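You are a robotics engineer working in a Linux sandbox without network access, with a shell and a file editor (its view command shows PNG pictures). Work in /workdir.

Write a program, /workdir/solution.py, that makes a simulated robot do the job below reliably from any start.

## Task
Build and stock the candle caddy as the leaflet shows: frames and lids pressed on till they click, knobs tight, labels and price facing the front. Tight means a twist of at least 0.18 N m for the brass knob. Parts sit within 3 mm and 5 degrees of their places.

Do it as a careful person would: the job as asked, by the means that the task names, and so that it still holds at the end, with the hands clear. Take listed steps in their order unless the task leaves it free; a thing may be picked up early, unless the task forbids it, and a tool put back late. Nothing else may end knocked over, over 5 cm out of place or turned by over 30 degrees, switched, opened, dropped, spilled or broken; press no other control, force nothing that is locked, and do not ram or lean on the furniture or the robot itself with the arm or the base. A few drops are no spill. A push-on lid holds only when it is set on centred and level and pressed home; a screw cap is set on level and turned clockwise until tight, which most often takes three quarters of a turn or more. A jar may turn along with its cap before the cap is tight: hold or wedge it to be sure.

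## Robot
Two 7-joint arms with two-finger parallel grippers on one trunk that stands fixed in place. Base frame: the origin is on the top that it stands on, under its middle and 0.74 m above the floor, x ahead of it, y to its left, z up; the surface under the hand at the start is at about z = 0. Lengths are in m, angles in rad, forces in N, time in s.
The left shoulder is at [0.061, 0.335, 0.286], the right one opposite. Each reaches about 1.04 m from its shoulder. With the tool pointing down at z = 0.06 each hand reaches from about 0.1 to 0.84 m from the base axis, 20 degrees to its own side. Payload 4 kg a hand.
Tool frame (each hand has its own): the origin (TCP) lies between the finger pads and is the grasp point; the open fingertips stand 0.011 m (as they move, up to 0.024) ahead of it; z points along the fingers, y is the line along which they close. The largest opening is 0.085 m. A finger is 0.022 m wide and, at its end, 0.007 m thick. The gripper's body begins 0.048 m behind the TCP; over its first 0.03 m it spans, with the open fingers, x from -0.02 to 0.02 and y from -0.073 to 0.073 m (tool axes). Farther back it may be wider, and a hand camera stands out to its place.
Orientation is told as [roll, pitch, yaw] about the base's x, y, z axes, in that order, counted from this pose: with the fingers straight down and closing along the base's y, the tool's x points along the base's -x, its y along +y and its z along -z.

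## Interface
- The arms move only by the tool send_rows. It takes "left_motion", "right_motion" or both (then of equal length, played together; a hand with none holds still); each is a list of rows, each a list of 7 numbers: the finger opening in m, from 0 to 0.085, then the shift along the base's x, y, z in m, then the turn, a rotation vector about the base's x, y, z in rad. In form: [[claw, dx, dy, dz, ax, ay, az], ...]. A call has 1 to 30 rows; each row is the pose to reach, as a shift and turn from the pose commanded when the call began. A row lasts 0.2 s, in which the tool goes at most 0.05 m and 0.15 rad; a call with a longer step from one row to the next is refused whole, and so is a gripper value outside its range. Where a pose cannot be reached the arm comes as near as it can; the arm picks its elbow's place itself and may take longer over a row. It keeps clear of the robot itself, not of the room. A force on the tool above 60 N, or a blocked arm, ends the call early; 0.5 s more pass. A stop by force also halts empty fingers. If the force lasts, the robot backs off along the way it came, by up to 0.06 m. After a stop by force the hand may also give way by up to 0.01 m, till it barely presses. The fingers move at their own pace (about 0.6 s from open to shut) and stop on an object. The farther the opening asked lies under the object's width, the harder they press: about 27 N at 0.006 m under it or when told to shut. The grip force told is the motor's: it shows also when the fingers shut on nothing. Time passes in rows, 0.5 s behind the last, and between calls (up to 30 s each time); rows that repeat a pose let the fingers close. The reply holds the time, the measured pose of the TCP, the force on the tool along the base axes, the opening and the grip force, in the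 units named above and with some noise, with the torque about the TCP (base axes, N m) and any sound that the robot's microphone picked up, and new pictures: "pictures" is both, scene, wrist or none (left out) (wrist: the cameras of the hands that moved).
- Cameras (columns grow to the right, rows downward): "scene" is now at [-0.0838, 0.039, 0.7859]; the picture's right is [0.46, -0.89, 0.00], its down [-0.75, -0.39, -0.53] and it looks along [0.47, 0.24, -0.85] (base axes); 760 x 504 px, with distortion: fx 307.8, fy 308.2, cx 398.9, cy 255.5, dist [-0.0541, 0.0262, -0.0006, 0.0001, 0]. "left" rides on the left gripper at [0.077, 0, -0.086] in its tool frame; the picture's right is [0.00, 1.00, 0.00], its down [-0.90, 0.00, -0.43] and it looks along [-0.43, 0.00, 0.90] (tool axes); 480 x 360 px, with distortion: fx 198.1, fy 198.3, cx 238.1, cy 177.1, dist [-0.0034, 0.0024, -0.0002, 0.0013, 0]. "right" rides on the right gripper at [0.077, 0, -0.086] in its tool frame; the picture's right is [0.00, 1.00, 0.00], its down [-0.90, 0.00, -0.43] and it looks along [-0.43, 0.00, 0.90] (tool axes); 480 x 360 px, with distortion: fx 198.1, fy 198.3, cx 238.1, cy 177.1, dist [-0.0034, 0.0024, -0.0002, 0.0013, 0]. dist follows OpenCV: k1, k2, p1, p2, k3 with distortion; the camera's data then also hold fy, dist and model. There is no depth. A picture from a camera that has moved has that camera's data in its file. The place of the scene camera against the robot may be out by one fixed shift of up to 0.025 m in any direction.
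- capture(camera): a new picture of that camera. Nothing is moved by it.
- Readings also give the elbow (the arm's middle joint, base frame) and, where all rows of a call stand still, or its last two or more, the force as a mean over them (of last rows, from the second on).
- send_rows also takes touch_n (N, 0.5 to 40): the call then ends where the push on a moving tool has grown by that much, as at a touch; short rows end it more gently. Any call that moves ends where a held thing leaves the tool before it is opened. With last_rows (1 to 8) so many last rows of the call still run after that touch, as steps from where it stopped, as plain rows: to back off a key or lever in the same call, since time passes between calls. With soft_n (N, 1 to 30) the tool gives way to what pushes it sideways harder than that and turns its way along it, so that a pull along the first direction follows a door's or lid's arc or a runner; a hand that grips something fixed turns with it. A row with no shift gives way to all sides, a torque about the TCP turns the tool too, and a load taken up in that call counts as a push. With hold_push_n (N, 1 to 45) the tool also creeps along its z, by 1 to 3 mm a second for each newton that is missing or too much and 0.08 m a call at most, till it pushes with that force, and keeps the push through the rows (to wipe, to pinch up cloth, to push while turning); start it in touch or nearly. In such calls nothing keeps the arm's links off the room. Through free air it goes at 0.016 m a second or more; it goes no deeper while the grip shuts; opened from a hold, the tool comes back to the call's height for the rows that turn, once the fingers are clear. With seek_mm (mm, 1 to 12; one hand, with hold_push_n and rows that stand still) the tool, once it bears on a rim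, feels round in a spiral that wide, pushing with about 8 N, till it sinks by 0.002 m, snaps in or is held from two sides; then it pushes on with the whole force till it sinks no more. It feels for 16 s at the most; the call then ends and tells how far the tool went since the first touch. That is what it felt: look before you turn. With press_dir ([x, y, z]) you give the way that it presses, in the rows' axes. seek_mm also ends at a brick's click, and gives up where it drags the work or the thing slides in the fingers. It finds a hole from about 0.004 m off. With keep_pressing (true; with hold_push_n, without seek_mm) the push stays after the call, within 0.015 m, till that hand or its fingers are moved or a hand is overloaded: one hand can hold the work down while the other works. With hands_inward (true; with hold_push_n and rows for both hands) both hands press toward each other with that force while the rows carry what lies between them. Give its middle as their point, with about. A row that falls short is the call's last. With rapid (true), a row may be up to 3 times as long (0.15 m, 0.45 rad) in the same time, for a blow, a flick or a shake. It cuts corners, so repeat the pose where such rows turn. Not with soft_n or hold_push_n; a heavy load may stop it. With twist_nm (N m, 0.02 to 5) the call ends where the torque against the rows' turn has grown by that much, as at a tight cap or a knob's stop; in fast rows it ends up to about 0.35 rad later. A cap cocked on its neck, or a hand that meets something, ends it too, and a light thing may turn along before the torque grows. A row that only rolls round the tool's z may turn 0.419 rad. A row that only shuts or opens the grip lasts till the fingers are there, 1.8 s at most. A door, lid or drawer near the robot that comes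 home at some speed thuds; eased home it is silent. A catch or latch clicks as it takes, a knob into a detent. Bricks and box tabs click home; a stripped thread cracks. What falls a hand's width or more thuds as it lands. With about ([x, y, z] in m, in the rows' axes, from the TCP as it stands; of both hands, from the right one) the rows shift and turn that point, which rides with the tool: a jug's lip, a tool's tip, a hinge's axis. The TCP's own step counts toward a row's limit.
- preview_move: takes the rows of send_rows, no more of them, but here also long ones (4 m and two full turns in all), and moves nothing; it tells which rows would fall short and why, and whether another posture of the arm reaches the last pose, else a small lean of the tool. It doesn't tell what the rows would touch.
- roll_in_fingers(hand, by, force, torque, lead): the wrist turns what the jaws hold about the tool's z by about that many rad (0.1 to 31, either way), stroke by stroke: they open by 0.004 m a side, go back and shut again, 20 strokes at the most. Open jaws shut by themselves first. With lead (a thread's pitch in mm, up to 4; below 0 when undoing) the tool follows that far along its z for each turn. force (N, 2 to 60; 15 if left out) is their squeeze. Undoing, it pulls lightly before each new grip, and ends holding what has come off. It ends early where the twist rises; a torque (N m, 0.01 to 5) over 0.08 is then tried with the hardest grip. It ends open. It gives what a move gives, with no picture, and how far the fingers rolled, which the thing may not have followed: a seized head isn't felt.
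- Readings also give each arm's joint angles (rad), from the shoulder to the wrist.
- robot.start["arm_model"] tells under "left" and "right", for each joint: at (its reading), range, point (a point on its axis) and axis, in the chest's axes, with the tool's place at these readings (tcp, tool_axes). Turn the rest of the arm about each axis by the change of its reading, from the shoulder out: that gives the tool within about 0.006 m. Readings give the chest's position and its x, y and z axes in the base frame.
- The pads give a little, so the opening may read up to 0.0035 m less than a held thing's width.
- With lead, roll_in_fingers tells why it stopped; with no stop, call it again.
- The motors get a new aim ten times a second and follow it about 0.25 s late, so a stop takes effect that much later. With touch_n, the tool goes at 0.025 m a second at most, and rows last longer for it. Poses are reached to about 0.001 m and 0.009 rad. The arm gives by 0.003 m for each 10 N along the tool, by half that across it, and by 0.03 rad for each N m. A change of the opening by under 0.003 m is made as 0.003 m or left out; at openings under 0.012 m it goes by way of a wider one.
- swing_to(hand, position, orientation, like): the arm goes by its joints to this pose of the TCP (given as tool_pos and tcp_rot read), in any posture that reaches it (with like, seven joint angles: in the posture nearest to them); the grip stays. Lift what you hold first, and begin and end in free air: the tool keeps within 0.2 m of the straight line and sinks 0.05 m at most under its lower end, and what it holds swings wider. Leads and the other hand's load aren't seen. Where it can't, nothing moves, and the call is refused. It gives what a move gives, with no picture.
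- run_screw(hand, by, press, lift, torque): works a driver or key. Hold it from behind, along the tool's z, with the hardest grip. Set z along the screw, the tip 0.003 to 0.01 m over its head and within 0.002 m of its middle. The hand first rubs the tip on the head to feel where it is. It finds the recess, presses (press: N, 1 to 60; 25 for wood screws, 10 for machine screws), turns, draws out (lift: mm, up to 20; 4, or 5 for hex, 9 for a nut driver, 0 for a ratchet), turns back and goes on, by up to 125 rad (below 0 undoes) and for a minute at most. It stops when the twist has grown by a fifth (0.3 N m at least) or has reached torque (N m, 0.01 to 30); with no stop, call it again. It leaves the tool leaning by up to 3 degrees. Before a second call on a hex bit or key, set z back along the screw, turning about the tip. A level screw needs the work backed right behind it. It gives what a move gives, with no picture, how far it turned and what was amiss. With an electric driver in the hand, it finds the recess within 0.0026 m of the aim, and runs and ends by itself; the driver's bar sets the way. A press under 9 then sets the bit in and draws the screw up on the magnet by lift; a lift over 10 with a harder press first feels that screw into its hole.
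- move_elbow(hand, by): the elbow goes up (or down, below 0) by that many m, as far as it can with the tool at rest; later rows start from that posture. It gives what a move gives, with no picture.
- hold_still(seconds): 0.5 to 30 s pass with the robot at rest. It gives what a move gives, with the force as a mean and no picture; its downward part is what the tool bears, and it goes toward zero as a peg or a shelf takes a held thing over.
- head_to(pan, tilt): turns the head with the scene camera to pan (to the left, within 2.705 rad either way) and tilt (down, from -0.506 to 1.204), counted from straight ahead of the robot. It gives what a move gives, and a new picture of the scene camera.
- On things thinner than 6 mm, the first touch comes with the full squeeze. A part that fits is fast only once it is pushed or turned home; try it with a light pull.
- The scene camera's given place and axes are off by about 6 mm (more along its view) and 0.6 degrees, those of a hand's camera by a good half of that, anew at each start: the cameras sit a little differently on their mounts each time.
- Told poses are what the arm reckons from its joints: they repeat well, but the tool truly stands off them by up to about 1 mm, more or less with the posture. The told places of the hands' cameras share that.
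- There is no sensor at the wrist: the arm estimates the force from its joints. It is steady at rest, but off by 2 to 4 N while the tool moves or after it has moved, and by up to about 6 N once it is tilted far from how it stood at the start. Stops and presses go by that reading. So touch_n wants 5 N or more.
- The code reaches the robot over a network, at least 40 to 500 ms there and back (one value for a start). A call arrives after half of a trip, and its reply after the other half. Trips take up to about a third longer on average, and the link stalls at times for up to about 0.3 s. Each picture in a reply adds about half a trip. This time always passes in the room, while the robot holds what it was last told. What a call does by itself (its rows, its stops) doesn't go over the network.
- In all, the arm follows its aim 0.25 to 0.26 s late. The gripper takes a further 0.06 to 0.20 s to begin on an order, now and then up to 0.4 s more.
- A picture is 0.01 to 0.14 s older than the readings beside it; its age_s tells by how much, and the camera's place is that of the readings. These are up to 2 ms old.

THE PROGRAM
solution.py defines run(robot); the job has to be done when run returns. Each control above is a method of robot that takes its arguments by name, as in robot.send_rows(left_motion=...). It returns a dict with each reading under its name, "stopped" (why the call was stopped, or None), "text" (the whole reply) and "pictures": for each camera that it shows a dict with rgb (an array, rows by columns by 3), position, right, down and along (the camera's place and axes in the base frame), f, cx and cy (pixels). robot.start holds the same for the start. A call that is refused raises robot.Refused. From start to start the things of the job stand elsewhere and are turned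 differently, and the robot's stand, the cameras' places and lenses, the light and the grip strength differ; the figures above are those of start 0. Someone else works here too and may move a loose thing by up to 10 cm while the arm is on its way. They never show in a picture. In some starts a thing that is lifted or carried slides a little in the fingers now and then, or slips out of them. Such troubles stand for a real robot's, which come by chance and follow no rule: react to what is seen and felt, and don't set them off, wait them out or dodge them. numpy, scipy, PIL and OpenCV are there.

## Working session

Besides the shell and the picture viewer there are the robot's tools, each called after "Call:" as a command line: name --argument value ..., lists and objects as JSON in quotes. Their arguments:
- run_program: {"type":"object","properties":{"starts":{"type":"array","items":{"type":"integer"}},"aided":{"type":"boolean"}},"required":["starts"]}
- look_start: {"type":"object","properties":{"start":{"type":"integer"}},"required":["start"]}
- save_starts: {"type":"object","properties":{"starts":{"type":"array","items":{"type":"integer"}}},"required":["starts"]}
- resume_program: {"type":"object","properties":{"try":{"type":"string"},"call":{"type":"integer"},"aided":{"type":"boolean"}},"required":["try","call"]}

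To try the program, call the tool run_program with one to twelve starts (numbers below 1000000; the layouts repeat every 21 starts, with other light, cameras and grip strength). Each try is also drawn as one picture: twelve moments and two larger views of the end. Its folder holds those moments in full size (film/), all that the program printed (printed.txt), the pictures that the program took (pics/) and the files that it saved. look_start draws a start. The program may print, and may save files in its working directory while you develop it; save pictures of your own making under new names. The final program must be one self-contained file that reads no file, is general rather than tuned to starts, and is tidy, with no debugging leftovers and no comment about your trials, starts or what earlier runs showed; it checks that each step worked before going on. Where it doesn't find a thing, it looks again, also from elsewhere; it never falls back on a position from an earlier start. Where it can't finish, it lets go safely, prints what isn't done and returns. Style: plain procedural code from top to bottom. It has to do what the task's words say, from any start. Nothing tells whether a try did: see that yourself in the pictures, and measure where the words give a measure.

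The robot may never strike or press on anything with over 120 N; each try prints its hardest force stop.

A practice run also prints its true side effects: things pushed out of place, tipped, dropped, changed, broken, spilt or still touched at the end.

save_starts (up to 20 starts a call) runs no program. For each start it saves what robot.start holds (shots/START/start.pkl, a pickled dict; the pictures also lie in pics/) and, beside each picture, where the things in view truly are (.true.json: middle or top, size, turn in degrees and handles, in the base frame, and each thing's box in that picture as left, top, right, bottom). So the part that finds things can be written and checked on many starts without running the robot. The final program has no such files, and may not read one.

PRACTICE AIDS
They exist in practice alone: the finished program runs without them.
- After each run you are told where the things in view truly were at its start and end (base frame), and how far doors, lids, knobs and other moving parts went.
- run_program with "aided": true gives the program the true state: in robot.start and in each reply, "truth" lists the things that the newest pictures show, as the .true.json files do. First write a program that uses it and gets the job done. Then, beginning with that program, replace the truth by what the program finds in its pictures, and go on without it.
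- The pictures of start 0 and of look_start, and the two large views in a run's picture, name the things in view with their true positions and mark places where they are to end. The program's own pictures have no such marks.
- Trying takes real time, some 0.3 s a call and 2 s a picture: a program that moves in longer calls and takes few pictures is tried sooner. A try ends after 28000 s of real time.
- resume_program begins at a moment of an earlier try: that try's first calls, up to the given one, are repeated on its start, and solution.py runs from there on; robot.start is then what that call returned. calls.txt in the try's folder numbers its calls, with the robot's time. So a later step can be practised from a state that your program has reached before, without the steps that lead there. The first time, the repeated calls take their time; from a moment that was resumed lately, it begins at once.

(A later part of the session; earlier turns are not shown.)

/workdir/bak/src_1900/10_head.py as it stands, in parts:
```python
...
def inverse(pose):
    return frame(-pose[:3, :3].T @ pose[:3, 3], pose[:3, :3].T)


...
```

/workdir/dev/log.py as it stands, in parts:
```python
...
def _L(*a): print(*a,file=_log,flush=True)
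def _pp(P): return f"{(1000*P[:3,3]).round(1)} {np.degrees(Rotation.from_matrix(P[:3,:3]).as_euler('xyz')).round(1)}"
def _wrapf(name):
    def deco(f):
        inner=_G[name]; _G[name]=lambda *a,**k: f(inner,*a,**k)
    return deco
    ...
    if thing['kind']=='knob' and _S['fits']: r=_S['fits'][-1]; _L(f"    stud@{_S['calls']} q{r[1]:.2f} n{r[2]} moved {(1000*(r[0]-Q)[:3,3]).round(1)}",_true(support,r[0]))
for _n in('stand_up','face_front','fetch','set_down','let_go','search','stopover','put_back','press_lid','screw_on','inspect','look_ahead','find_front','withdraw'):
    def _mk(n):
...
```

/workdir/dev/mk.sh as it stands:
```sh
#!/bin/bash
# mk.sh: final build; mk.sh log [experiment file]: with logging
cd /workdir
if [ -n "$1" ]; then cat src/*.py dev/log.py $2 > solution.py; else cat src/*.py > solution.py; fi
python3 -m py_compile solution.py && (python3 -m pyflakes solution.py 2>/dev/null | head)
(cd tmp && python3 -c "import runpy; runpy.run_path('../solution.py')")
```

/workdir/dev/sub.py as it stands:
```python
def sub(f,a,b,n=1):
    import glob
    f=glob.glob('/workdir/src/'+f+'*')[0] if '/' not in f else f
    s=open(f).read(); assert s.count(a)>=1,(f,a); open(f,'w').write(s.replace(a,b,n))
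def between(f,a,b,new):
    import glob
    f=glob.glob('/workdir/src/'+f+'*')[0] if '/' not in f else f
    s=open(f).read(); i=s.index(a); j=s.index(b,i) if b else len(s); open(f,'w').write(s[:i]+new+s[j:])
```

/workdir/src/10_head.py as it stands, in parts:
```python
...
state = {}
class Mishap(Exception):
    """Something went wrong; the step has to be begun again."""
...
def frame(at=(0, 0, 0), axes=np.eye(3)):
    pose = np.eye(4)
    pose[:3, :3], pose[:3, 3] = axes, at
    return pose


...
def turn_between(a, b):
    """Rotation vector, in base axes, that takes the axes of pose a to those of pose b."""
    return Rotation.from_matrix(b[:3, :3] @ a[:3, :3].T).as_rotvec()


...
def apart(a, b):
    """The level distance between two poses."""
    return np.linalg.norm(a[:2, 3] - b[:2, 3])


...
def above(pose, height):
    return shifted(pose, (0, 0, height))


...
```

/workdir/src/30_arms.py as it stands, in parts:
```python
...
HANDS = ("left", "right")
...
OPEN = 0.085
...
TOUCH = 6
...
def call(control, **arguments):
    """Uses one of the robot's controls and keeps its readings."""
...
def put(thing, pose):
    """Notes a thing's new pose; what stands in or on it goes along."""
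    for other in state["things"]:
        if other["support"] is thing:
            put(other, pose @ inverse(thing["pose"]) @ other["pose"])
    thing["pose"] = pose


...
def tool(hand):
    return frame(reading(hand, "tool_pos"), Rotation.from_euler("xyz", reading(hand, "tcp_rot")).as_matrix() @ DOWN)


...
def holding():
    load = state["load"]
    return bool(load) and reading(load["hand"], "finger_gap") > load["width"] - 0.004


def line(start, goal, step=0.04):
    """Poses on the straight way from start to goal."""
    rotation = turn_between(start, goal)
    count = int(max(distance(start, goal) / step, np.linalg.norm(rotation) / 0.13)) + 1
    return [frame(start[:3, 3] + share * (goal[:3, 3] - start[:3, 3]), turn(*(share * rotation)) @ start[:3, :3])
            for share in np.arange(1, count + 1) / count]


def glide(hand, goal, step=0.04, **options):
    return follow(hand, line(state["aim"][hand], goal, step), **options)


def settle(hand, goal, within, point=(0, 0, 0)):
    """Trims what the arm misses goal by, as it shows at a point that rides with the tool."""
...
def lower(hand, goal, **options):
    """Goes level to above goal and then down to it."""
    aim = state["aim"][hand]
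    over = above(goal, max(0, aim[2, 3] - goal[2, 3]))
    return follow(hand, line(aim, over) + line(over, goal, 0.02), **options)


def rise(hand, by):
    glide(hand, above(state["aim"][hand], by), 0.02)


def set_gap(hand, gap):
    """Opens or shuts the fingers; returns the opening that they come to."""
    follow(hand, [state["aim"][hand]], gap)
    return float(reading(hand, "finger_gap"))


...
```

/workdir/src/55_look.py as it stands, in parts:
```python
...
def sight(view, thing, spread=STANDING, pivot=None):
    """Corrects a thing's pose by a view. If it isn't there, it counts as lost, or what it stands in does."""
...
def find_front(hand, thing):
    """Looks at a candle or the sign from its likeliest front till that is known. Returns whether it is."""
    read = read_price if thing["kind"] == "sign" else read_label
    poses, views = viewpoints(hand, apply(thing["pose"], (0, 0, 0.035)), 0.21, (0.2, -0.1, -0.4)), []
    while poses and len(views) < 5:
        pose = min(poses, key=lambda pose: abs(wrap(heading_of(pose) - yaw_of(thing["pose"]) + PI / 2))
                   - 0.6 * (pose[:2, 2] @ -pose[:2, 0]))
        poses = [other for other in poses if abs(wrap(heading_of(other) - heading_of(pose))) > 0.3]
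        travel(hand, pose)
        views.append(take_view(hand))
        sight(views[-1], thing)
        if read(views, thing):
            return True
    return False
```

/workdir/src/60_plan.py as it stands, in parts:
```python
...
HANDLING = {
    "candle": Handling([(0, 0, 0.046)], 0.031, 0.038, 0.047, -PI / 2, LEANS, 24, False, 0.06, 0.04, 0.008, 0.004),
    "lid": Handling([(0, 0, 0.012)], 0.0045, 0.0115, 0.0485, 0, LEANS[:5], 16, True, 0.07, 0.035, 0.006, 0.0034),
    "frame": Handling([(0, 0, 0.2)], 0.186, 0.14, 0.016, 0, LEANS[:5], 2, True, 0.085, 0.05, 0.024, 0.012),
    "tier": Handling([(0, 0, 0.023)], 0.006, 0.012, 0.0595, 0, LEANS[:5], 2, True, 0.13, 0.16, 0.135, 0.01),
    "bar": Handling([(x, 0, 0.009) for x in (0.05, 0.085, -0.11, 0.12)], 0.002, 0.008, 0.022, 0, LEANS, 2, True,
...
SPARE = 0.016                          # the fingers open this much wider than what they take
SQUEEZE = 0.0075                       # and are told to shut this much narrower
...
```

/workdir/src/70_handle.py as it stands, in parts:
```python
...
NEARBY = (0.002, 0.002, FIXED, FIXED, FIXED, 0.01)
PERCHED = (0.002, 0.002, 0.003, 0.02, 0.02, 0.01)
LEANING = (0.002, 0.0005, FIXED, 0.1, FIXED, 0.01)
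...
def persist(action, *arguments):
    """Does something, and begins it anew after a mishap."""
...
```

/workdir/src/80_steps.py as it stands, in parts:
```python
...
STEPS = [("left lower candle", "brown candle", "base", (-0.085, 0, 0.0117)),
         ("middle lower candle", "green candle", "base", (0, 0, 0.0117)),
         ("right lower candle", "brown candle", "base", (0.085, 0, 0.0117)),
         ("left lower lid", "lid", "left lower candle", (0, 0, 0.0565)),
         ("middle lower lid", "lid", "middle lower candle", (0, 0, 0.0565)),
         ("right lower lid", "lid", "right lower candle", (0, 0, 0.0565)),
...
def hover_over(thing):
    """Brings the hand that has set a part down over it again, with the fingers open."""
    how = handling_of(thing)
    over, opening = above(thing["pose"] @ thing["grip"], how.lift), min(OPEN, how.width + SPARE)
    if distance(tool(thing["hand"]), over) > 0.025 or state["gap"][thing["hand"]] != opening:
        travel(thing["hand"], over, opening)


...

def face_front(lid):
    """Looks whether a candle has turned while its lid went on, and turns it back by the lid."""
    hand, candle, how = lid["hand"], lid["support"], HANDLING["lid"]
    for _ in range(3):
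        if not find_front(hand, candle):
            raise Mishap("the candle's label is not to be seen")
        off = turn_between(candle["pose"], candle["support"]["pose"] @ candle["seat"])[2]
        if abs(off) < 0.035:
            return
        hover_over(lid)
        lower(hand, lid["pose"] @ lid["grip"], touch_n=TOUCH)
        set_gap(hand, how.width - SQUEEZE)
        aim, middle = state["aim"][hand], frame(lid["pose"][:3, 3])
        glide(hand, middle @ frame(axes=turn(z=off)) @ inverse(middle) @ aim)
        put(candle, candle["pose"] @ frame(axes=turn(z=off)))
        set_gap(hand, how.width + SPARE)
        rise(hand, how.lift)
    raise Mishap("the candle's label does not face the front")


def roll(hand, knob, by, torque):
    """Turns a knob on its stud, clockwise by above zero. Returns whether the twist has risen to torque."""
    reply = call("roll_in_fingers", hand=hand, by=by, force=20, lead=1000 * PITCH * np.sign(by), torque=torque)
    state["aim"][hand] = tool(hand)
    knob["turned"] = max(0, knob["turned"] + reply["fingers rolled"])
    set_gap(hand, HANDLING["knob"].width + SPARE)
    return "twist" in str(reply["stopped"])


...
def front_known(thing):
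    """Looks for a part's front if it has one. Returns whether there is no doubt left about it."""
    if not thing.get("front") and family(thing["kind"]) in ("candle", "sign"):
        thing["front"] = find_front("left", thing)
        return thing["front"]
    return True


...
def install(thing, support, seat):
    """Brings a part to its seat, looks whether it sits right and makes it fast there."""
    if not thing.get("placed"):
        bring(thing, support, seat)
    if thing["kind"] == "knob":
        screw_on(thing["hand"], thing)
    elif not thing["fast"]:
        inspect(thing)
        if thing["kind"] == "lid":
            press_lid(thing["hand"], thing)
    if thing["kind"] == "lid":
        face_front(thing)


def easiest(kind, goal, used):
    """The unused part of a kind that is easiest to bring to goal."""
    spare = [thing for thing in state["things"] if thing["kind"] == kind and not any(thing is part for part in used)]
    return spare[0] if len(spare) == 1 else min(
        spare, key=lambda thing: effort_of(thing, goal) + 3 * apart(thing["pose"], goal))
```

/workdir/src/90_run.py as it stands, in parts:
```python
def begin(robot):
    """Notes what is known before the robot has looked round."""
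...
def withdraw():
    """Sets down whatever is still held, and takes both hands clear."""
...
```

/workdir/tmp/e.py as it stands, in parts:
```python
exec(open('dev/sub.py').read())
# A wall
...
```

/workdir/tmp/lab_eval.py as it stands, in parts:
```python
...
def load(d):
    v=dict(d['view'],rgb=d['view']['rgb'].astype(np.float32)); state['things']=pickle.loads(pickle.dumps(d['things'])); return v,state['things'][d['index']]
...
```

```bash
cd /workdir; cp -r src bak/src_0145; cat dev/sub.py; python3 - <<'P'
exec(open('dev/sub.py').read())
sub('70','PERCHED = (0.002, 0.002, 0.003,','PERCHED = (0.0005, 0.002, 0.003,')
between('80','def face_front(lid):','def roll(hand','''def true_up(lid):
    """Looks whether a candle has slid or turned while its lid went on, and sets it right by the lid."""
    hand, candle, how = lid["hand"], lid["support"], HANDLING["lid"]
    for allowed in (0.0015, 0.0018, 0.0022):
        view = find_front(hand, candle)
        if view is None:
            raise Mishap("the candle's label is not to be seen")
        for thing in (candle["support"], candle):
            sight(view, thing, NEARBY, candle["pose"])
        goal = candle["support"]["pose"] @ candle["seat"]
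        if apart(candle["pose"], goal) < allowed and abs(turn_between(candle["pose"], goal)[2]) < 25 * allowed:
            return
        hover_over(lid)
        lower(hand, lid["pose"] @ lid["grip"], touch_n=TOUCH)
        set_gap(hand, how.width - SQUEEZE)
        held = inverse(tool(hand)) @ candle["pose"]
        held[1, 3] = 0                 # the fingers have centred it
        glide(hand, goal @ inverse(held))
        settle(hand, goal @ inverse(held), 0.0005)
        put(candle, goal)
        set_gap(hand, how.width + SPARE)
        rise(hand, how.lift)
    raise Mishap("the candle does not stand true")


''')
sub('80','        face_front(thing)','        true_up(thing)')
sub('80','thing["front"] = find_front("left", thing)','thing["front"] = find_front("left", thing) is not None')
sub('55','''till that is known. Returns whether it is."""''','''till that is known. Returns the view that tells."""''')
sub('55','''        if read(views, thing):
            return True
    return False''','''        if read(views, thing):
            return views[-1]
    return None''')
P
sed -i "s/'face_front'/'true_up'/" dev/log.py
cat > dev/drop.py <<'P'

# ---- practice only: lets go of each part once, to try the recoveries
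_D={'rng':None,'armed':None}
@_wrapf('follow')
def _fo(inner,hand,poses,gap=None,slack=0.02,**o):
    a=_D['armed']; load=state['load']; callers=[f.name for f in _tb.extract_stack()]
    if a and load and load['thing'] is a[0] and (('fetch' in callers and 'rise' in callers) if a[1]=='lift' else ('set_down' in callers and 'travel' in callers)):
        _D['armed']=None; n=max(1,int(round(a[2]*len(poses))))
        if a[1]=='lift': poses=line(state['aim'][hand],above(state['aim'][hand],a[2]*(poses[-1][2,3]-state['aim'][hand][2,3])),0.02); n=len(poses)
        inner(hand,poses[:n],gap,slack,**o)
        g=state['gap'][hand]; state['load']=None; _L('>>> DROP',load['thing']['kind'],a[1],round(a[2],2),_pp(load['thing']['pose']))
        inner(hand,[state['aim'][hand]],min(OPEN,load['width']+0.006)); call('hold_still',seconds=0.5); inner(hand,[state['aim'][hand]],g); state['load']=load
        if not holding(): raise Mishap(f"the {load['thing']['kind']} has slipped out")
        _L('>>> still held'); return False
    return inner(hand,poses,gap,slack,**o)
def _experiment(robot):
    begin(robot); rng=np.random.default_rng(int(abs(robot.start['left_tool_pos'][0]*1e4+robot.start['right_tool_pos'][1]*1e5))+SEED)
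    done={}; out=[]
    persist(survey)
    done["base"] = state["base"] = next(thing for thing in state["things"] if thing["kind"] == "base")
    for hand in HANDS[::-1]: persist(calibrate, hand, done["base"])
    for name, kind, support, at in STEPS:
        if name not in WANT or support not in done or any(n not in done for n in NEEDS.get(name,())): continue
        try:
            if kind == "tier": persist(make_room)
            part = easiest(kind, done[support]["pose"] @ frame(at), done.values())
            if rng.uniform()<WANT[name]: _D['armed']=(part,*(('lift',rng.uniform(0.3,1)) if rng.uniform()<LIFT else ('carry',rng.uniform(0.05,0.8))))
            persist(install, part, done[support], frame(at)); done[name] = part
        except Exception as m:
            out.append(name); _L('>>> FAILED',name,m)
            for t in state['things']: t['lost']=False
            try: withdraw()
            except Exception: pass
    print('FAILED',out); withdraw()
def print(*a,_p=print):
    if not str(a[0]).startswith('Trying'): _p(*a)
import warnings; warnings.simplefilter('ignore')
NEEDS={'upper tier':('left frame','right frame'),'handle bar':('left frame','right frame'),'left knob':('handle bar',),'right knob':('handle bar',)}
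P
cat > tmp/_d.py <<'P'
SEED=0; LIFT=0.6
WANT={'middle lower candle':0,'middle lower lid':1,'left frame':0,'right frame':1,'handle bar':1,'price sign':1}
P
cat dev/drop.py tmp/_d.py > tmp/_ex.py; dev/mk.sh log tmp/_ex.py
```

```text
def sub(f,a,b,n=1):
    import glob
    f=glob.glob('/workdir/src/'+f+'*')[0] if '/' not in f else f
    s=open(f).read(); assert s.count(a)>=1,(f,a); open(f,'w').write(s.replace(a,b,n))
def between(f,a,b,new):
    import glob
    f=glob.glob('/workdir/src/'+f+'*')[0] if '/' not in f else f
    s=open(f).read(); i=s.index(a); j=s.index(b,i) if b else len(s); open(f,'w').write(s[:i]+new+s[j:])
```

Call:
run_program --starts '[63,64,65,66,67,68,69,70,71,72,73,75]' --aided true

```text
start 63: the program crashed; ended at 1 s after 1 calls; force stops 0; side effects: none; picture: runs/037_start63/film.png
truly, at the start (base frame, m): caddy base middle [0.374, 0.226, 0.018], turned 86.0 degrees; upper tier middle [0.513, 0.259, 0.014], turned 91.0 degrees; wooden handle bar middle [0.18, 0.222, 0.008], turned -94.0 degrees; small brown candle middle [0.438, 0.478, 0.031], turned 98.0 degrees; small green candle middle [0.421, 0.565, 0.031], turned 43.0 degrees; small brown candle middle [0.344, 0.687, 0.031], turned 103.0 degrees; small green candle middle [0.281, 0.519, 0.031], turned 104.0 degrees; small brown candle middle [0.243, 0.618, 0.031], turned 174.0 degrees; chalk price sign middle [0.553, 0.686, 0.023], turned 111.0 degrees; end frame middle [0.278, -0.141, 0.131], turned 82.0 degrees; brass knob middle [0.571, 0.471, 0.012], turned 115.0 degrees; end frame middle [0.29, -0.052, 0.131], turned 82.0 degrees; brass knob middle [0.544, 0.552, 0.012], turned 101.0 degrees; small candle lid middle [0.564, 0.027, 0.009],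 turned 107.0 degrees; small candle lid middle [0.528, -0.05, 0.009], turned 111.0 degrees; small candle lid middle [0.563, -0.187, 0.009], turned 86.0 degrees
truly, at the end (base frame, m): caddy base middle [0.374, 0.226, 0.018], turned 86.0 degrees; upper tier middle [0.513, 0.259, 0.014], turned 91.0 degrees; wooden handle bar middle [0.18, 0.222, 0.008], turned -94.0 degrees; small brown candle middle [0.438, 0.478, 0.031], turned 98.0 degrees; small green candle middle [0.421, 0.565, 0.031], turned 43.0 degrees; small brown candle middle [0.344, 0.687, 0.031], turned 103.0 degrees; small green candle middle [0.281, 0.519, 0.031], turned 104.0 degrees; small brown candle middle [0.243, 0.618, 0.031], turned 174.0 degrees; chalk price sign middle [0.553, 0.686, 0.023], turned 111.0 degrees; end frame middle [0.278, -0.141, 0.131], turned 82.0 degrees; brass knob middle [0.571, 0.471, 0.012], turned 115.0 degrees; end frame middle [0.29, -0.052, 0.131], turned 82.0 degrees; brass knob middle [0.544, 0.552, 0.012], turned 101.0 degrees; small candle lid middle [0.564, 0.027, 0.009], turned 107.0 degrees; small candle lid middle [0.528, -0.05, 0.009], turned 111.0 degrees; small candle lid middle [0.563, -0.187, 0.009], turned 86.0 degrees
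^^^^^^^^^^^^^^^^^^^^^^^^^^^^^^^^^^^^^^^^^^^^^^^^^^^^^
       *( ['STOP',r['stopped'].split('): ')[-1][:45]] if r.get('stopped') else []),*(['HEARD',r['heard']] if r.get('heard') else []))
       ^^^^^^^^^^^^^^^^^^^^^^^^^^^^^^^^^^^^^^^^^^^^^^^^^^^^^^^^^^^^^^^^^^^^^^^^^^^^^^^^^^^^^^^^^^^^^^^^^^^^^^^^^^^^^^^^^^^^^^^^^^^^^^
  File "solution.py", line 1850, in _L
    def _L(*a): print(*a,file=_log,flush=True)
                ~~~~~^^^^^^^^^^^^^^^^^^^^^^^^^
TypeError: print() got an unexpected keyword argument 'file'

During handling of the above exception, another exception occurred:

Traceback (most recent call last):
  File "solution.py", line 1958, in _run
    try: (_G.get('_experiment') or inner)(robot)
         ~~~~~~~~~~~~~~~~~~~~~~~~~~~~~~~~^^^^^^^
  File "solution.py", line 1980, in _experiment
    persist(survey)
    ~~~~~~~^^^^^^^^
  File "solution.py", line 1854, in <lambda>
    inner=_G[name]; _G[name]=lambda *a,**k: f(inner,*a,**k)
                                            ~^^^^^^^^^^^^^^
  File "solution.py", line 1921, in _per
    return inner(act,*a)
  File "solution.py", line 1521, in persist
    return action(*arguments)
  File "solution.py", line 1920, in act
    except Exception: _L('!!! CRASH',_tb.format_exc()[-1500:]); raise
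                      ~~^^^^^^^^^^^^^^^^^^^^^^^^^^^^^^^^^^^^^^
  File "solution.py", line 1850, in _L
    def _L(*a): print(*a,file=_log,flush=True)
                ~~~~~^^^^^^^^^^^^^^^^^^^^^^^^^
TypeError: print() got an unexpected keyword argument 'file'

During handling of the above exception, another exception occurred:

Traceback (most recent call last):
  File "solution.py", line 1854, in <lambda>
    inner=_G[name]; _G[name]=lambda *a,**k: f(inner,*a,**k)
                                            ~^^^^^^^^^^^^^^
  File "solution.py", line 1961, in _run
    _L(f"END calls {_S['calls']} t{state['readings']['t']:.0f} real {_time.time()-_S['t0']:.0f} cpu {_time.process_time():.0f}")
    ~~^^^^^^^^^^^^^^^^^^^^^^^^^^^^^^^^^^^^^^^^^^^^^^^^^^^^^^^^^^^^^^^^^^^^^^^^^^^^^^^^^^^^^^^^^^^^^^^^^^^^^^^^^^^^^^^^^^^^^^^^^^
  File "solution.py", line 1850, in _L
    def _L(*a): print(*a,file=_log,flush=True)
                ~~~~~^^^^^^^^^^^^^^^^^^^^^^^^^
TypeError: print() got an unexpected keyword argument 'file'

start 64: the program crashed; ended at 1 s after 1 calls; force stops 0; side effects: none; picture: runs/037_start64/film.png
truly, at the start (base frame, m): caddy base middle [0.306, 0.222, 0.018], turned -107.0 degrees; upper tier middle [0.479, 0.245, 0.014], turned 79.0 degrees; wooden handle bar middle [0.12, 0.095, 0.008], turned -101.0 degrees; small brown candle middle [0.388, 0.476, 0.031], turned 98.0 degrees; small green candle middle [0.392, 0.562, 0.031], turned 48.0 degrees; small brown candle middle [0.293, 0.683, 0.031], turned 28.0 degrees; small green candle middle [0.219, 0.52, 0.031], turned 104.0 degrees; small brown candle middle [0.287, 0.604, 0.031], turned 55.0 degrees; chalk price sign middle [0.496, 0.702, 0.023], turned 67.0 degrees;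 end frame middle [0.268, -0.124, 0.131], turned 78.0 degrees; brass knob middle [0.466, 0.438, 0.012], turned 106.0 degrees; end frame middle [0.286, -0.036, 0.131], turned 78.0 degrees; brass knob middle [0.542, 0.539, 0.012], turned 88.0 degrees; small candle lid middle [0.508, 0.001, 0.009], turned 86.0 degrees; small candle lid middle [0.523, -0.076, 0.009], turned -48.0 degrees; small candle lid middle [0.484, -0.155, 0.009], turned 96.0 degrees
truly, at the end (base frame, m): caddy base middle [0.306, 0.222, 0.018], turned -107.0 degrees; upper tier middle [0.479, 0.245, 0.014], turned 79.0 degrees; wooden handle bar middle [0.12, 0.095, 0.008], turned -101.0 degrees; small brown candle middle [0.388, 0.476, 0.031], turned 98.0 degrees; small green candle middle [0.392, 0.562, 0.031], turned 48.0 degrees; small brown candle middle [0.293, 0.683, 0.031], turned 28.0 degrees; small green candle middle [0.219, 0.52, 0.031], turned 104.0 degrees; small brown candle middle [0.287, 0.604, 0.031], turned 55.0 degrees; chalk price sign middle [0.496, 0.702, 0.023], turned 67.0 degrees; end frame middle [0.268, -0.124, 0.131], turned 78.0 degrees; brass knob middle [0.466, 0.438, 0.012], turned 106.0 degrees; end frame middle [0.286, -0.036, 0.131], turned 78.0 degrees; brass knob middle [0.542, 0.539, 0.012], turned 88.0 degrees; small candle lid middle [0.508, 0.001, 0.009], turned 86.0 degrees; small candle lid middle [0.523, -0.076, 0.009], turned -48.0 degrees; small candle lid middle [0.484, -0.155, 0.009], turned 96.0 degrees
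^^^^^^^^^^^^^^^^^^^^^^^^^^^^^^^^^^^^^^^^^^^^^^^^^^^^^
       *( ['STOP',r['stopped'].split('): ')[-1][:45]] if r.get('stopped') else []),*(['HEARD',r['heard']] if r.get('heard') else []))
       ^^^^^^^^^^^^^^^^^^^^^^^^^^^^^^^^^^^^^^^^^^^^^^^^^^^^^^^^^^^^^^^^^^^^^^^^^^^^^^^^^^^^^^^^^^^^^^^^^^^^^^^^^^^^^^^^^^^^^^^^^^^^^^
  File "solution.py", line 1850, in _L
    def _L(*a): print(*a,file=_log,flush=True)
                ~~~~~^^^^^^^^^^^^^^^^^^^^^^^^^
TypeError: print() got an unexpected keyword argument 'file'

During handling of the above exception, another exception occurred:

Traceback (most recent call last):
  File "solution.py", line 1958, in _run
    try: (_G.get('_experiment') or inner)(robot)
         ~~~~~~~~~~~~~~~~~~~~~~~~~~~~~~~~^^^^^^^
  File "solution.py", line 1980, in _experiment
    persist(survey)
    ~~~~~~~^^^^^^^^
  File "solution.py", line 1854, in <lambda>
    inner=_G[name]; _G[name]=lambda *a,**k: f(inner,*a,**k)
                                            ~^^^^^^^^^^^^^^
  File "solution.py", line 1921, in _per
    return inner(act,*a)
  File "solution.py", line 1521, in persist
    return action(*arguments)
  File "solution.py", line 1920, in act
    except Exception: _L('!!! CRASH',_tb.format_exc()[-1500:]); raise
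                      ~~^^^^^^^^^^^^^^^^^^^^^^^^^^^^^^^^^^^^^^
  File "solution.py", line 1850, in _L
    def _L(*a): print(*a,file=_log,flush=True)
                ~~~~~^^^^^^^^^^^^^^^^^^^^^^^^^
TypeError: print() got an unexpected keyword argument 'file'

During handling of the above exception, another exception occurred:

Traceback (most recent call last):
  File "solution.py", line 1854, in <lambda>
    inner=_G[name]; _G[name]=lambda *a,**k: f(inner,*a,**k)
                                            ~^^^^^^^^^^^^^^
  File "solution.py", line 1961, in _run
    _L(f"END calls {_S['calls']} t{state['readings']['t']:.0f} real {_time.time()-_S['t0']:.0f} cpu {_time.process_time():.0f}")
    ~~^^^^^^^^^^^^^^^^^^^^^^^^^^^^^^^^^^^^^^^^^^^^^^^^^^^^^^^^^^^^^^^^^^^^^^^^^^^^^^^^^^^^^^^^^^^^^^^^^^^^^^^^^^^^^^^^^^^^^^^^^^
  File "solution.py", line 1850, in _L
    def _L(*a): print(*a,file=_log,flush=True)
                ~~~~~^^^^^^^^^^^^^^^^^^^^^^^^^
TypeError: print() got an unexpected keyword argument 'file'

start 65: the program crashed; ended at 2 s after 1 calls; force stops 0; side effects: none; picture: runs/037_start65/film.png
truly, at the start (base frame, m): caddy base middle [0.37, 0.21, 0.018], turned 89.0 degrees; upper tier middle [0.569, 0.286, 0.014], turned 85.0 degrees; wooden handle bar middle [0.232, 0.249, 0.008], turned 100.0 degrees; small brown candle middle [0.453, 0.446, 0.031], turned 102.0 degrees; small green candle middle [0.441, 0.56, 0.031], turned 41.0 degrees; small brown candle middle [0.431, 0.647, 0.031], turned -88.0 degrees; small green candle middle [0.35, 0.534, 0.031], turned 163.0 degrees; small brown candle middle [0.348, 0.608, 0.031], turned 89.0 degrees; chalk price sign middle [0.543, 0.654, 0.023], turned 130.0 degrees; end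 frame middle [0.234, -0.144, 0.131], turned 98.0 degrees; brass knob middle [0.578, 0.512, 0.012], turned 88.0 degrees; end frame middle [0.221, -0.055, 0.131], turned 98.0 degrees; brass knob middle [0.588, 0.567, 0.012], turned 116.0 degrees; small candle lid middle [0.535, 0.045, 0.009], turned 59.0 degrees; small candle lid middle [0.562, -0.068, 0.009], turned 74.0 degrees; small candle lid middle [0.467, -0.22, 0.009], turned 57.0 degrees
truly, at the end (base frame, m): caddy base middle [0.37, 0.21, 0.018], turned 89.0 degrees; upper tier middle [0.569, 0.286, 0.014], turned 85.0 degrees; wooden handle bar middle [0.232, 0.249, 0.008], turned 100.0 degrees; small brown candle middle [0.453, 0.446, 0.031], turned 102.0 degrees; small green candle middle [0.441, 0.56, 0.031], turned 41.0 degrees; small brown candle middle [0.431, 0.647, 0.031], turned -88.0 degrees; small green candle middle [0.35, 0.534, 0.031], turned 163.0 degrees; small brown candle middle [0.348, 0.608, 0.031], turned 89.0 degrees; chalk price sign middle [0.543, 0.654, 0.023], turned 130.0 degrees; end frame middle [0.234, -0.144, 0.131], turned 98.0 degrees; brass knob middle [0.578, 0.512, 0.012], turned 88.0 degrees; end frame middle [0.221, -0.055, 0.131], turned 98.0 degrees; brass knob middle [0.588, 0.567, 0.012], turned 116.0 degrees; small candle lid middle [0.535, 0.045, 0.009], turned 59.0 degrees; small candle lid middle [0.562, -0.068, 0.009], turned 74.0 degrees; small candle lid middle [0.467, -0.22, 0.009], turned 57.0 degrees
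^^^^^^^^^^^^^^^^^^^^^^^^^^^^^^^^^^^^^^^^^^^^^^^^^^^^^
       *( ['STOP',r['stopped'].split('): ')[-1][:45]] if r.get('stopped') else []),*(['HEARD',r['heard']] if r.get('heard') else []))
       ^^^^^^^^^^^^^^^^^^^^^^^^^^^^^^^^^^^^^^^^^^^^^^^^^^^^^^^^^^^^^^^^^^^^^^^^^^^^^^^^^^^^^^^^^^^^^^^^^^^^^^^^^^^^^^^^^^^^^^^^^^^^^^
  File "solution.py", line 1850, in _L
    def _L(*a): print(*a,file=_log,flush=True)
                ~~~~~^^^^^^^^^^^^^^^^^^^^^^^^^
TypeError: print() got an unexpected keyword argument 'file'

During handling of the above exception, another exception occurred:

Traceback (most recent call last):
  File "solution.py", line 1958, in _run
    try: (_G.get('_experiment') or inner)(robot)
         ~~~~~~~~~~~~~~~~~~~~~~~~~~~~~~~~^^^^^^^
  File "solution.py", line 1980, in _experiment
    persist(survey)
    ~~~~~~~^^^^^^^^
  File "solution.py", line 1854, in <lambda>
    inner=_G[name]; _G[name]=lambda *a,**k: f(inner,*a,**k)
                                            ~^^^^^^^^^^^^^^
  File "solution.py", line 1921, in _per
    return inner(act,*a)
  File "solution.py", line 1521, in persist
    return action(*arguments)
  File "solution.py", line 1920, in act
    except Exception: _L('!!! CRASH',_tb.format_exc()[-1500:]); raise
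                      ~~^^^^^^^^^^^^^^^^^^^^^^^^^^^^^^^^^^^^^^
  File "solution.py", line 1850, in _L
    def _L(*a): print(*a,file=_log,flush=True)
                ~~~~~^^^^^^^^^^^^^^^^^^^^^^^^^
TypeError: print() got an unexpected keyword argument 'file'

During handling of the above exception, another exception occurred:

Traceback (most recent call last):
  File "solution.py", line 1854, in <lambda>
    inner=_G[name]; _G[name]=lambda *a,**k: f(inner,*a,**k)
                                            ~^^^^^^^^^^^^^^
  File "solution.py", line 1961, in _run
    _L(f"END calls {_S['calls']} t{state['readings']['t']:.0f} real {_time.time()-_S['t0']:.0f} cpu {_time.process_time():.0f}")
    ~~^^^^^^^^^^^^^^^^^^^^^^^^^^^^^^^^^^^^^^^^^^^^^^^^^^^^^^^^^^^^^^^^^^^^^^^^^^^^^^^^^^^^^^^^^^^^^^^^^^^^^^^^^^^^^^^^^^^^^^^^^^
  File "solution.py", line 1850, in _L
    def _L(*a): print(*a,file=_log,flush=True)
                ~~~~~^^^^^^^^^^^^^^^^^^^^^^^^^
TypeError: print() got an unexpected keyword argument 'file'

start 66: the program crashed; ended at 1 s after 1 calls; force stops 0; side effects: none; picture: runs/037_start66/film.png
truly, at the start (base frame, m): caddy base middle [0.39, 0.274, 0.018], turned 90.0 degrees; upper tier middle [0.568, 0.233, 0.014], turned 93.0 degrees; wooden handle bar middle [0.266, 0.256, 0.008], turned -101.0 degrees; small brown candle middle [0.432, 0.488, 0.031], turned -16.0 degrees; small green candle middle [0.418, 0.569, 0.031], turned 30.0 degrees; small brown candle middle [0.368, 0.7, 0.031], turned 99.0 degrees; small green candle middle [0.305, 0.525, 0.031], turned 80.0 degrees; small brown candle middle [0.329, 0.617, 0.031], turned 148.0 degrees; chalk price sign middle [0.459, 0.672, 0.023], turned 126.0 degrees; end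 frame middle [0.257, -0.073, 0.131], turned 124.0 degrees; brass knob middle [0.567, 0.521, 0.012], turned 87.0 degrees; end frame middle [0.206, 0.001, 0.131], turned 124.0 degrees; brass knob middle [0.543, 0.463, 0.012], turned 86.0 degrees; small candle lid middle [0.528, 0.015, 0.009], turned 76.0 degrees; small candle lid middle [0.551, -0.068, 0.009], turned 93.0 degrees; small candle lid middle [0.525, -0.167, 0.009], turned -58.0 degrees
truly, at the end (base frame, m): caddy base middle [0.39, 0.274, 0.018], turned 90.0 degrees; upper tier middle [0.568, 0.233, 0.014], turned 93.0 degrees; wooden handle bar middle [0.266, 0.256, 0.008], turned -101.0 degrees; small brown candle middle [0.432, 0.488, 0.031], turned -16.0 degrees; small green candle middle [0.418, 0.569, 0.031], turned 30.0 degrees; small brown candle middle [0.368, 0.7, 0.031], turned 99.0 degrees; small green candle middle [0.305, 0.525, 0.031], turned 80.0 degrees; small brown candle middle [0.329, 0.617, 0.031], turned 148.0 degrees; chalk price sign middle [0.459, 0.672, 0.023], turned 126.0 degrees; end frame middle [0.257, -0.073, 0.131], turned 124.0 degrees; brass knob middle [0.567, 0.521, 0.012], turned 87.0 degrees; end frame middle [0.206, 0.001, 0.131], turned 124.0 degrees; brass knob middle [0.543, 0.463, 0.012], turned 86.0 degrees; small candle lid middle [0.528, 0.015, 0.009], turned 76.0 degrees; small candle lid middle [0.551, -0.068, 0.009], turned 93.0 degrees; small candle lid middle [0.525, -0.167, 0.009], turned -58.0 degrees
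^^^^^^^^^^^^^^^^^^^^^^^^^^^^^^^^^^^^^^^^^^^^^^^^^^^^^
       *( ['STOP',r['stopped'].split('): ')[-1][:45]] if r.get('stopped') else []),*(['HEARD',r['heard']] if r.get('heard') else []))
       ^^^^^^^^^^^^^^^^^^^^^^^^^^^^^^^^^^^^^^^^^^^^^^^^^^^^^^^^^^^^^^^^^^^^^^^^^^^^^^^^^^^^^^^^^^^^^^^^^^^^^^^^^^^^^^^^^^^^^^^^^^^^^^
  File "solution.py", line 1850, in _L
    def _L(*a): print(*a,file=_log,flush=True)
                ~~~~~^^^^^^^^^^^^^^^^^^^^^^^^^
TypeError: print() got an unexpected keyword argument 'file'

During handling of the above exception, another exception occurred:

Traceback (most recent call last):
  File "solution.py", line 1958, in _run
    try: (_G.get('_experiment') or inner)(robot)
         ~~~~~~~~~~~~~~~~~~~~~~~~~~~~~~~~^^^^^^^
  File "solution.py", line 1980, in _experiment
    persist(survey)
    ~~~~~~~^^^^^^^^
  File "solution.py", line 1854, in <lambda>
    inner=_G[name]; _G[name]=lambda *a,**k: f(inner,*a,**k)
                                            ~^^^^^^^^^^^^^^
  File "solution.py", line 1921, in _per
    return inner(act,*a)
  File "solution.py", line 1521, in persist
    return action(*arguments)
  File "solution.py", line 1920, in act
    except Exception: _L('!!! CRASH',_tb.format_exc()[-1500:]); raise
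                      ~~^^^^^^^^^^^^^^^^^^^^^^^^^^^^^^^^^^^^^^
  File "solution.py", line 1850, in _L
    def _L(*a): print(*a,file=_log,flush=True)
                ~~~~~^^^^^^^^^^^^^^^^^^^^^^^^^
TypeError: print() got an unexpected keyword argument 'file'

During handling of the above exception, another exception occurred:

Traceback (most recent call last):
  File "solution.py", line 1854, in <lambda>
    inner=_G[name]; _G[name]=lambda *a,**k: f(inner,*a,**k)
                                            ~^^^^^^^^^^^^^^
  File "solution.py", line 1961, in _run
    _L(f"END calls {_S['calls']} t{state['readings']['t']:.0f} real {_time.time()-_S['t0']:.0f} cpu {_time.process_time():.0f}")
    ~~^^^^^^^^^^^^^^^^^^^^^^^^^^^^^^^^^^^^^^^^^^^^^^^^^^^^^^^^^^^^^^^^^^^^^^^^^^^^^^^^^^^^^^^^^^^^^^^^^^^^^^^^^^^^^^^^^^^^^^^^^^
  File "solution.py", line 1850, in _L
    def _L(*a): print(*a,file=_log,flush=True)
                ~~~~~^^^^^^^^^^^^^^^^^^^^^^^^^
TypeError: print() got an unexpected keyword argument 'file'

start 67: the program crashed; ended at 2 s after 1 calls; force stops 0; side effects: none; picture: runs/037_start67/film.png
truly, at the start (base frame, m): caddy base middle [0.357, 0.212, 0.018], turned 113.0 degrees; upper tier middle [0.525, 0.303, 0.014], turned 92.0 degrees; wooden handle bar middle [0.199, 0.242, 0.008], turned 86.0 degrees; small brown candle middle [0.404, 0.475, 0.031], turned 31.0 degrees; small green candle middle [0.379, 0.578, 0.031], turned -70.0 degrees; small brown candle middle [0.385, 0.681, 0.031], turned 93.0 degrees; small green candle middle [0.227, 0.533, 0.031], turned 74.0 degrees; small brown candle middle [0.262, 0.636, 0.031], turned 150.0 degrees; chalk price sign middle [0.478, 0.681, 0.023], turned 74.0 degrees;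 end frame middle [0.241, -0.113, 0.131], turned 87.0 degrees; brass knob middle [0.531, 0.51, 0.012], turned 87.0 degrees; end frame middle [0.246, -0.023, 0.131], turned 87.0 degrees; brass knob middle [0.48, 0.522, 0.012], turned 82.0 degrees; small candle lid middle [0.526, 0.064, 0.009], turned 91.0 degrees; small candle lid middle [0.48, -0.008, 0.009], turned 105.0 degrees; small candle lid middle [0.481, -0.197, 0.009], turned 104.0 degrees
truly, at the end (base frame, m): caddy base middle [0.357, 0.212, 0.018], turned 113.0 degrees; upper tier middle [0.525, 0.303, 0.014], turned 92.0 degrees; wooden handle bar middle [0.199, 0.242, 0.008], turned 86.0 degrees; small brown candle middle [0.404, 0.475, 0.031], turned 31.0 degrees; small green candle middle [0.379, 0.578, 0.031], turned -70.0 degrees; small brown candle middle [0.385, 0.681, 0.031], turned 93.0 degrees; small green candle middle [0.227, 0.533, 0.031], turned 74.0 degrees; small brown candle middle [0.262, 0.636, 0.031], turned 150.0 degrees; chalk price sign middle [0.478, 0.681, 0.023], turned 74.0 degrees; end frame middle [0.241, -0.113, 0.131], turned 87.0 degrees; brass knob middle [0.531, 0.51, 0.012], turned 87.0 degrees; end frame middle [0.246, -0.023, 0.131], turned 87.0 degrees; brass knob middle [0.48, 0.522, 0.012], turned 82.0 degrees; small candle lid middle [0.526, 0.064, 0.009], turned 91.0 degrees; small candle lid middle [0.48, -0.008, 0.009], turned 105.0 degrees; small candle lid middle [0.481, -0.197, 0.009], turned 104.0 degrees
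^^^^^^^^^^^^^^^^^^^^^^^^^^^^^^^^^^^^^^^^^^^^^^^^^^^^^
       *( ['STOP',r['stopped'].split('): ')[-1][:45]] if r.get('stopped') else []),*(['HEARD',r['heard']] if r.get('heard') else []))
       ^^^^^^^^^^^^^^^^^^^^^^^^^^^^^^^^^^^^^^^^^^^^^^^^^^^^^^^^^^^^^^^^^^^^^^^^^^^^^^^^^^^^^^^^^^^^^^^^^^^^^^^^^^^^^^^^^^^^^^^^^^^^^^
  File "solution.py", line 1850, in _L
    def _L(*a): print(*a,file=_log,flush=True)
                ~~~~~^^^^^^^^^^^^^^^^^^^^^^^^^
TypeError: print() got an unexpected keyword argument 'file'

During handling of the above exception, another exception occurred:

Traceback (most recent call last):
  File "solution.py", line 1958, in _run
    try: (_G.get('_experiment') or inner)(robot)
         ~~~~~~~~~~~~~~~~~~~~~~~~~~~~~~~~^^^^^^^
  File "solution.py", line 1980, in _experiment
    persist(survey)
    ~~~~~~~^^^^^^^^
  File "solution.py", line 1854, in <lambda>
    inner=_G[name]; _G[name]=lambda *a,**k: f(inner,*a,**k)
                                            ~^^^^^^^^^^^^^^
  File "solution.py", line 1921, in _per
    return inner(act,*a)
  File "solution.py", line 1521, in persist
    return action(*arguments)
  File "solution.py", line 1920, in act
    except Exception: _L('!!! CRASH',_tb.format_exc()[-1500:]); raise
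                      ~~^^^^^^^^^^^^^^^^^^^^^^^^^^^^^^^^^^^^^^
  File "solution.py", line 1850, in _L
    def _L(*a): print(*a,file=_log,flush=True)
                ~~~~~^^^^^^^^^^^^^^^^^^^^^^^^^
TypeError: print() got an unexpected keyword argument 'file'

During handling of the above exception, another exception occurred:

Traceback (most recent call last):
  File "solution.py", line 1854, in <lambda>
    inner=_G[name]; _G[name]=lambda *a,**k: f(inner,*a,**k)
                                            ~^^^^^^^^^^^^^^
  File "solution.py", line 1961, in _run
    _L(f"END calls {_S['calls']} t{state['readings']['t']:.0f} real {_time.time()-_S['t0']:.0f} cpu {_time.process_time():.0f}")
    ~~^^^^^^^^^^^^^^^^^^^^^^^^^^^^^^^^^^^^^^^^^^^^^^^^^^^^^^^^^^^^^^^^^^^^^^^^^^^^^^^^^^^^^^^^^^^^^^^^^^^^^^^^^^^^^^^^^^^^^^^^^^
  File "solution.py", line 1850, in _L
    def _L(*a): print(*a,file=_log,flush=True)
                ~~~~~^^^^^^^^^^^^^^^^^^^^^^^^^
TypeError: print() got an unexpected keyword argument 'file'

start 68: the program crashed; ended at 2 s after 1 calls; force stops 0; side effects: none; picture: runs/037_start68/film.png
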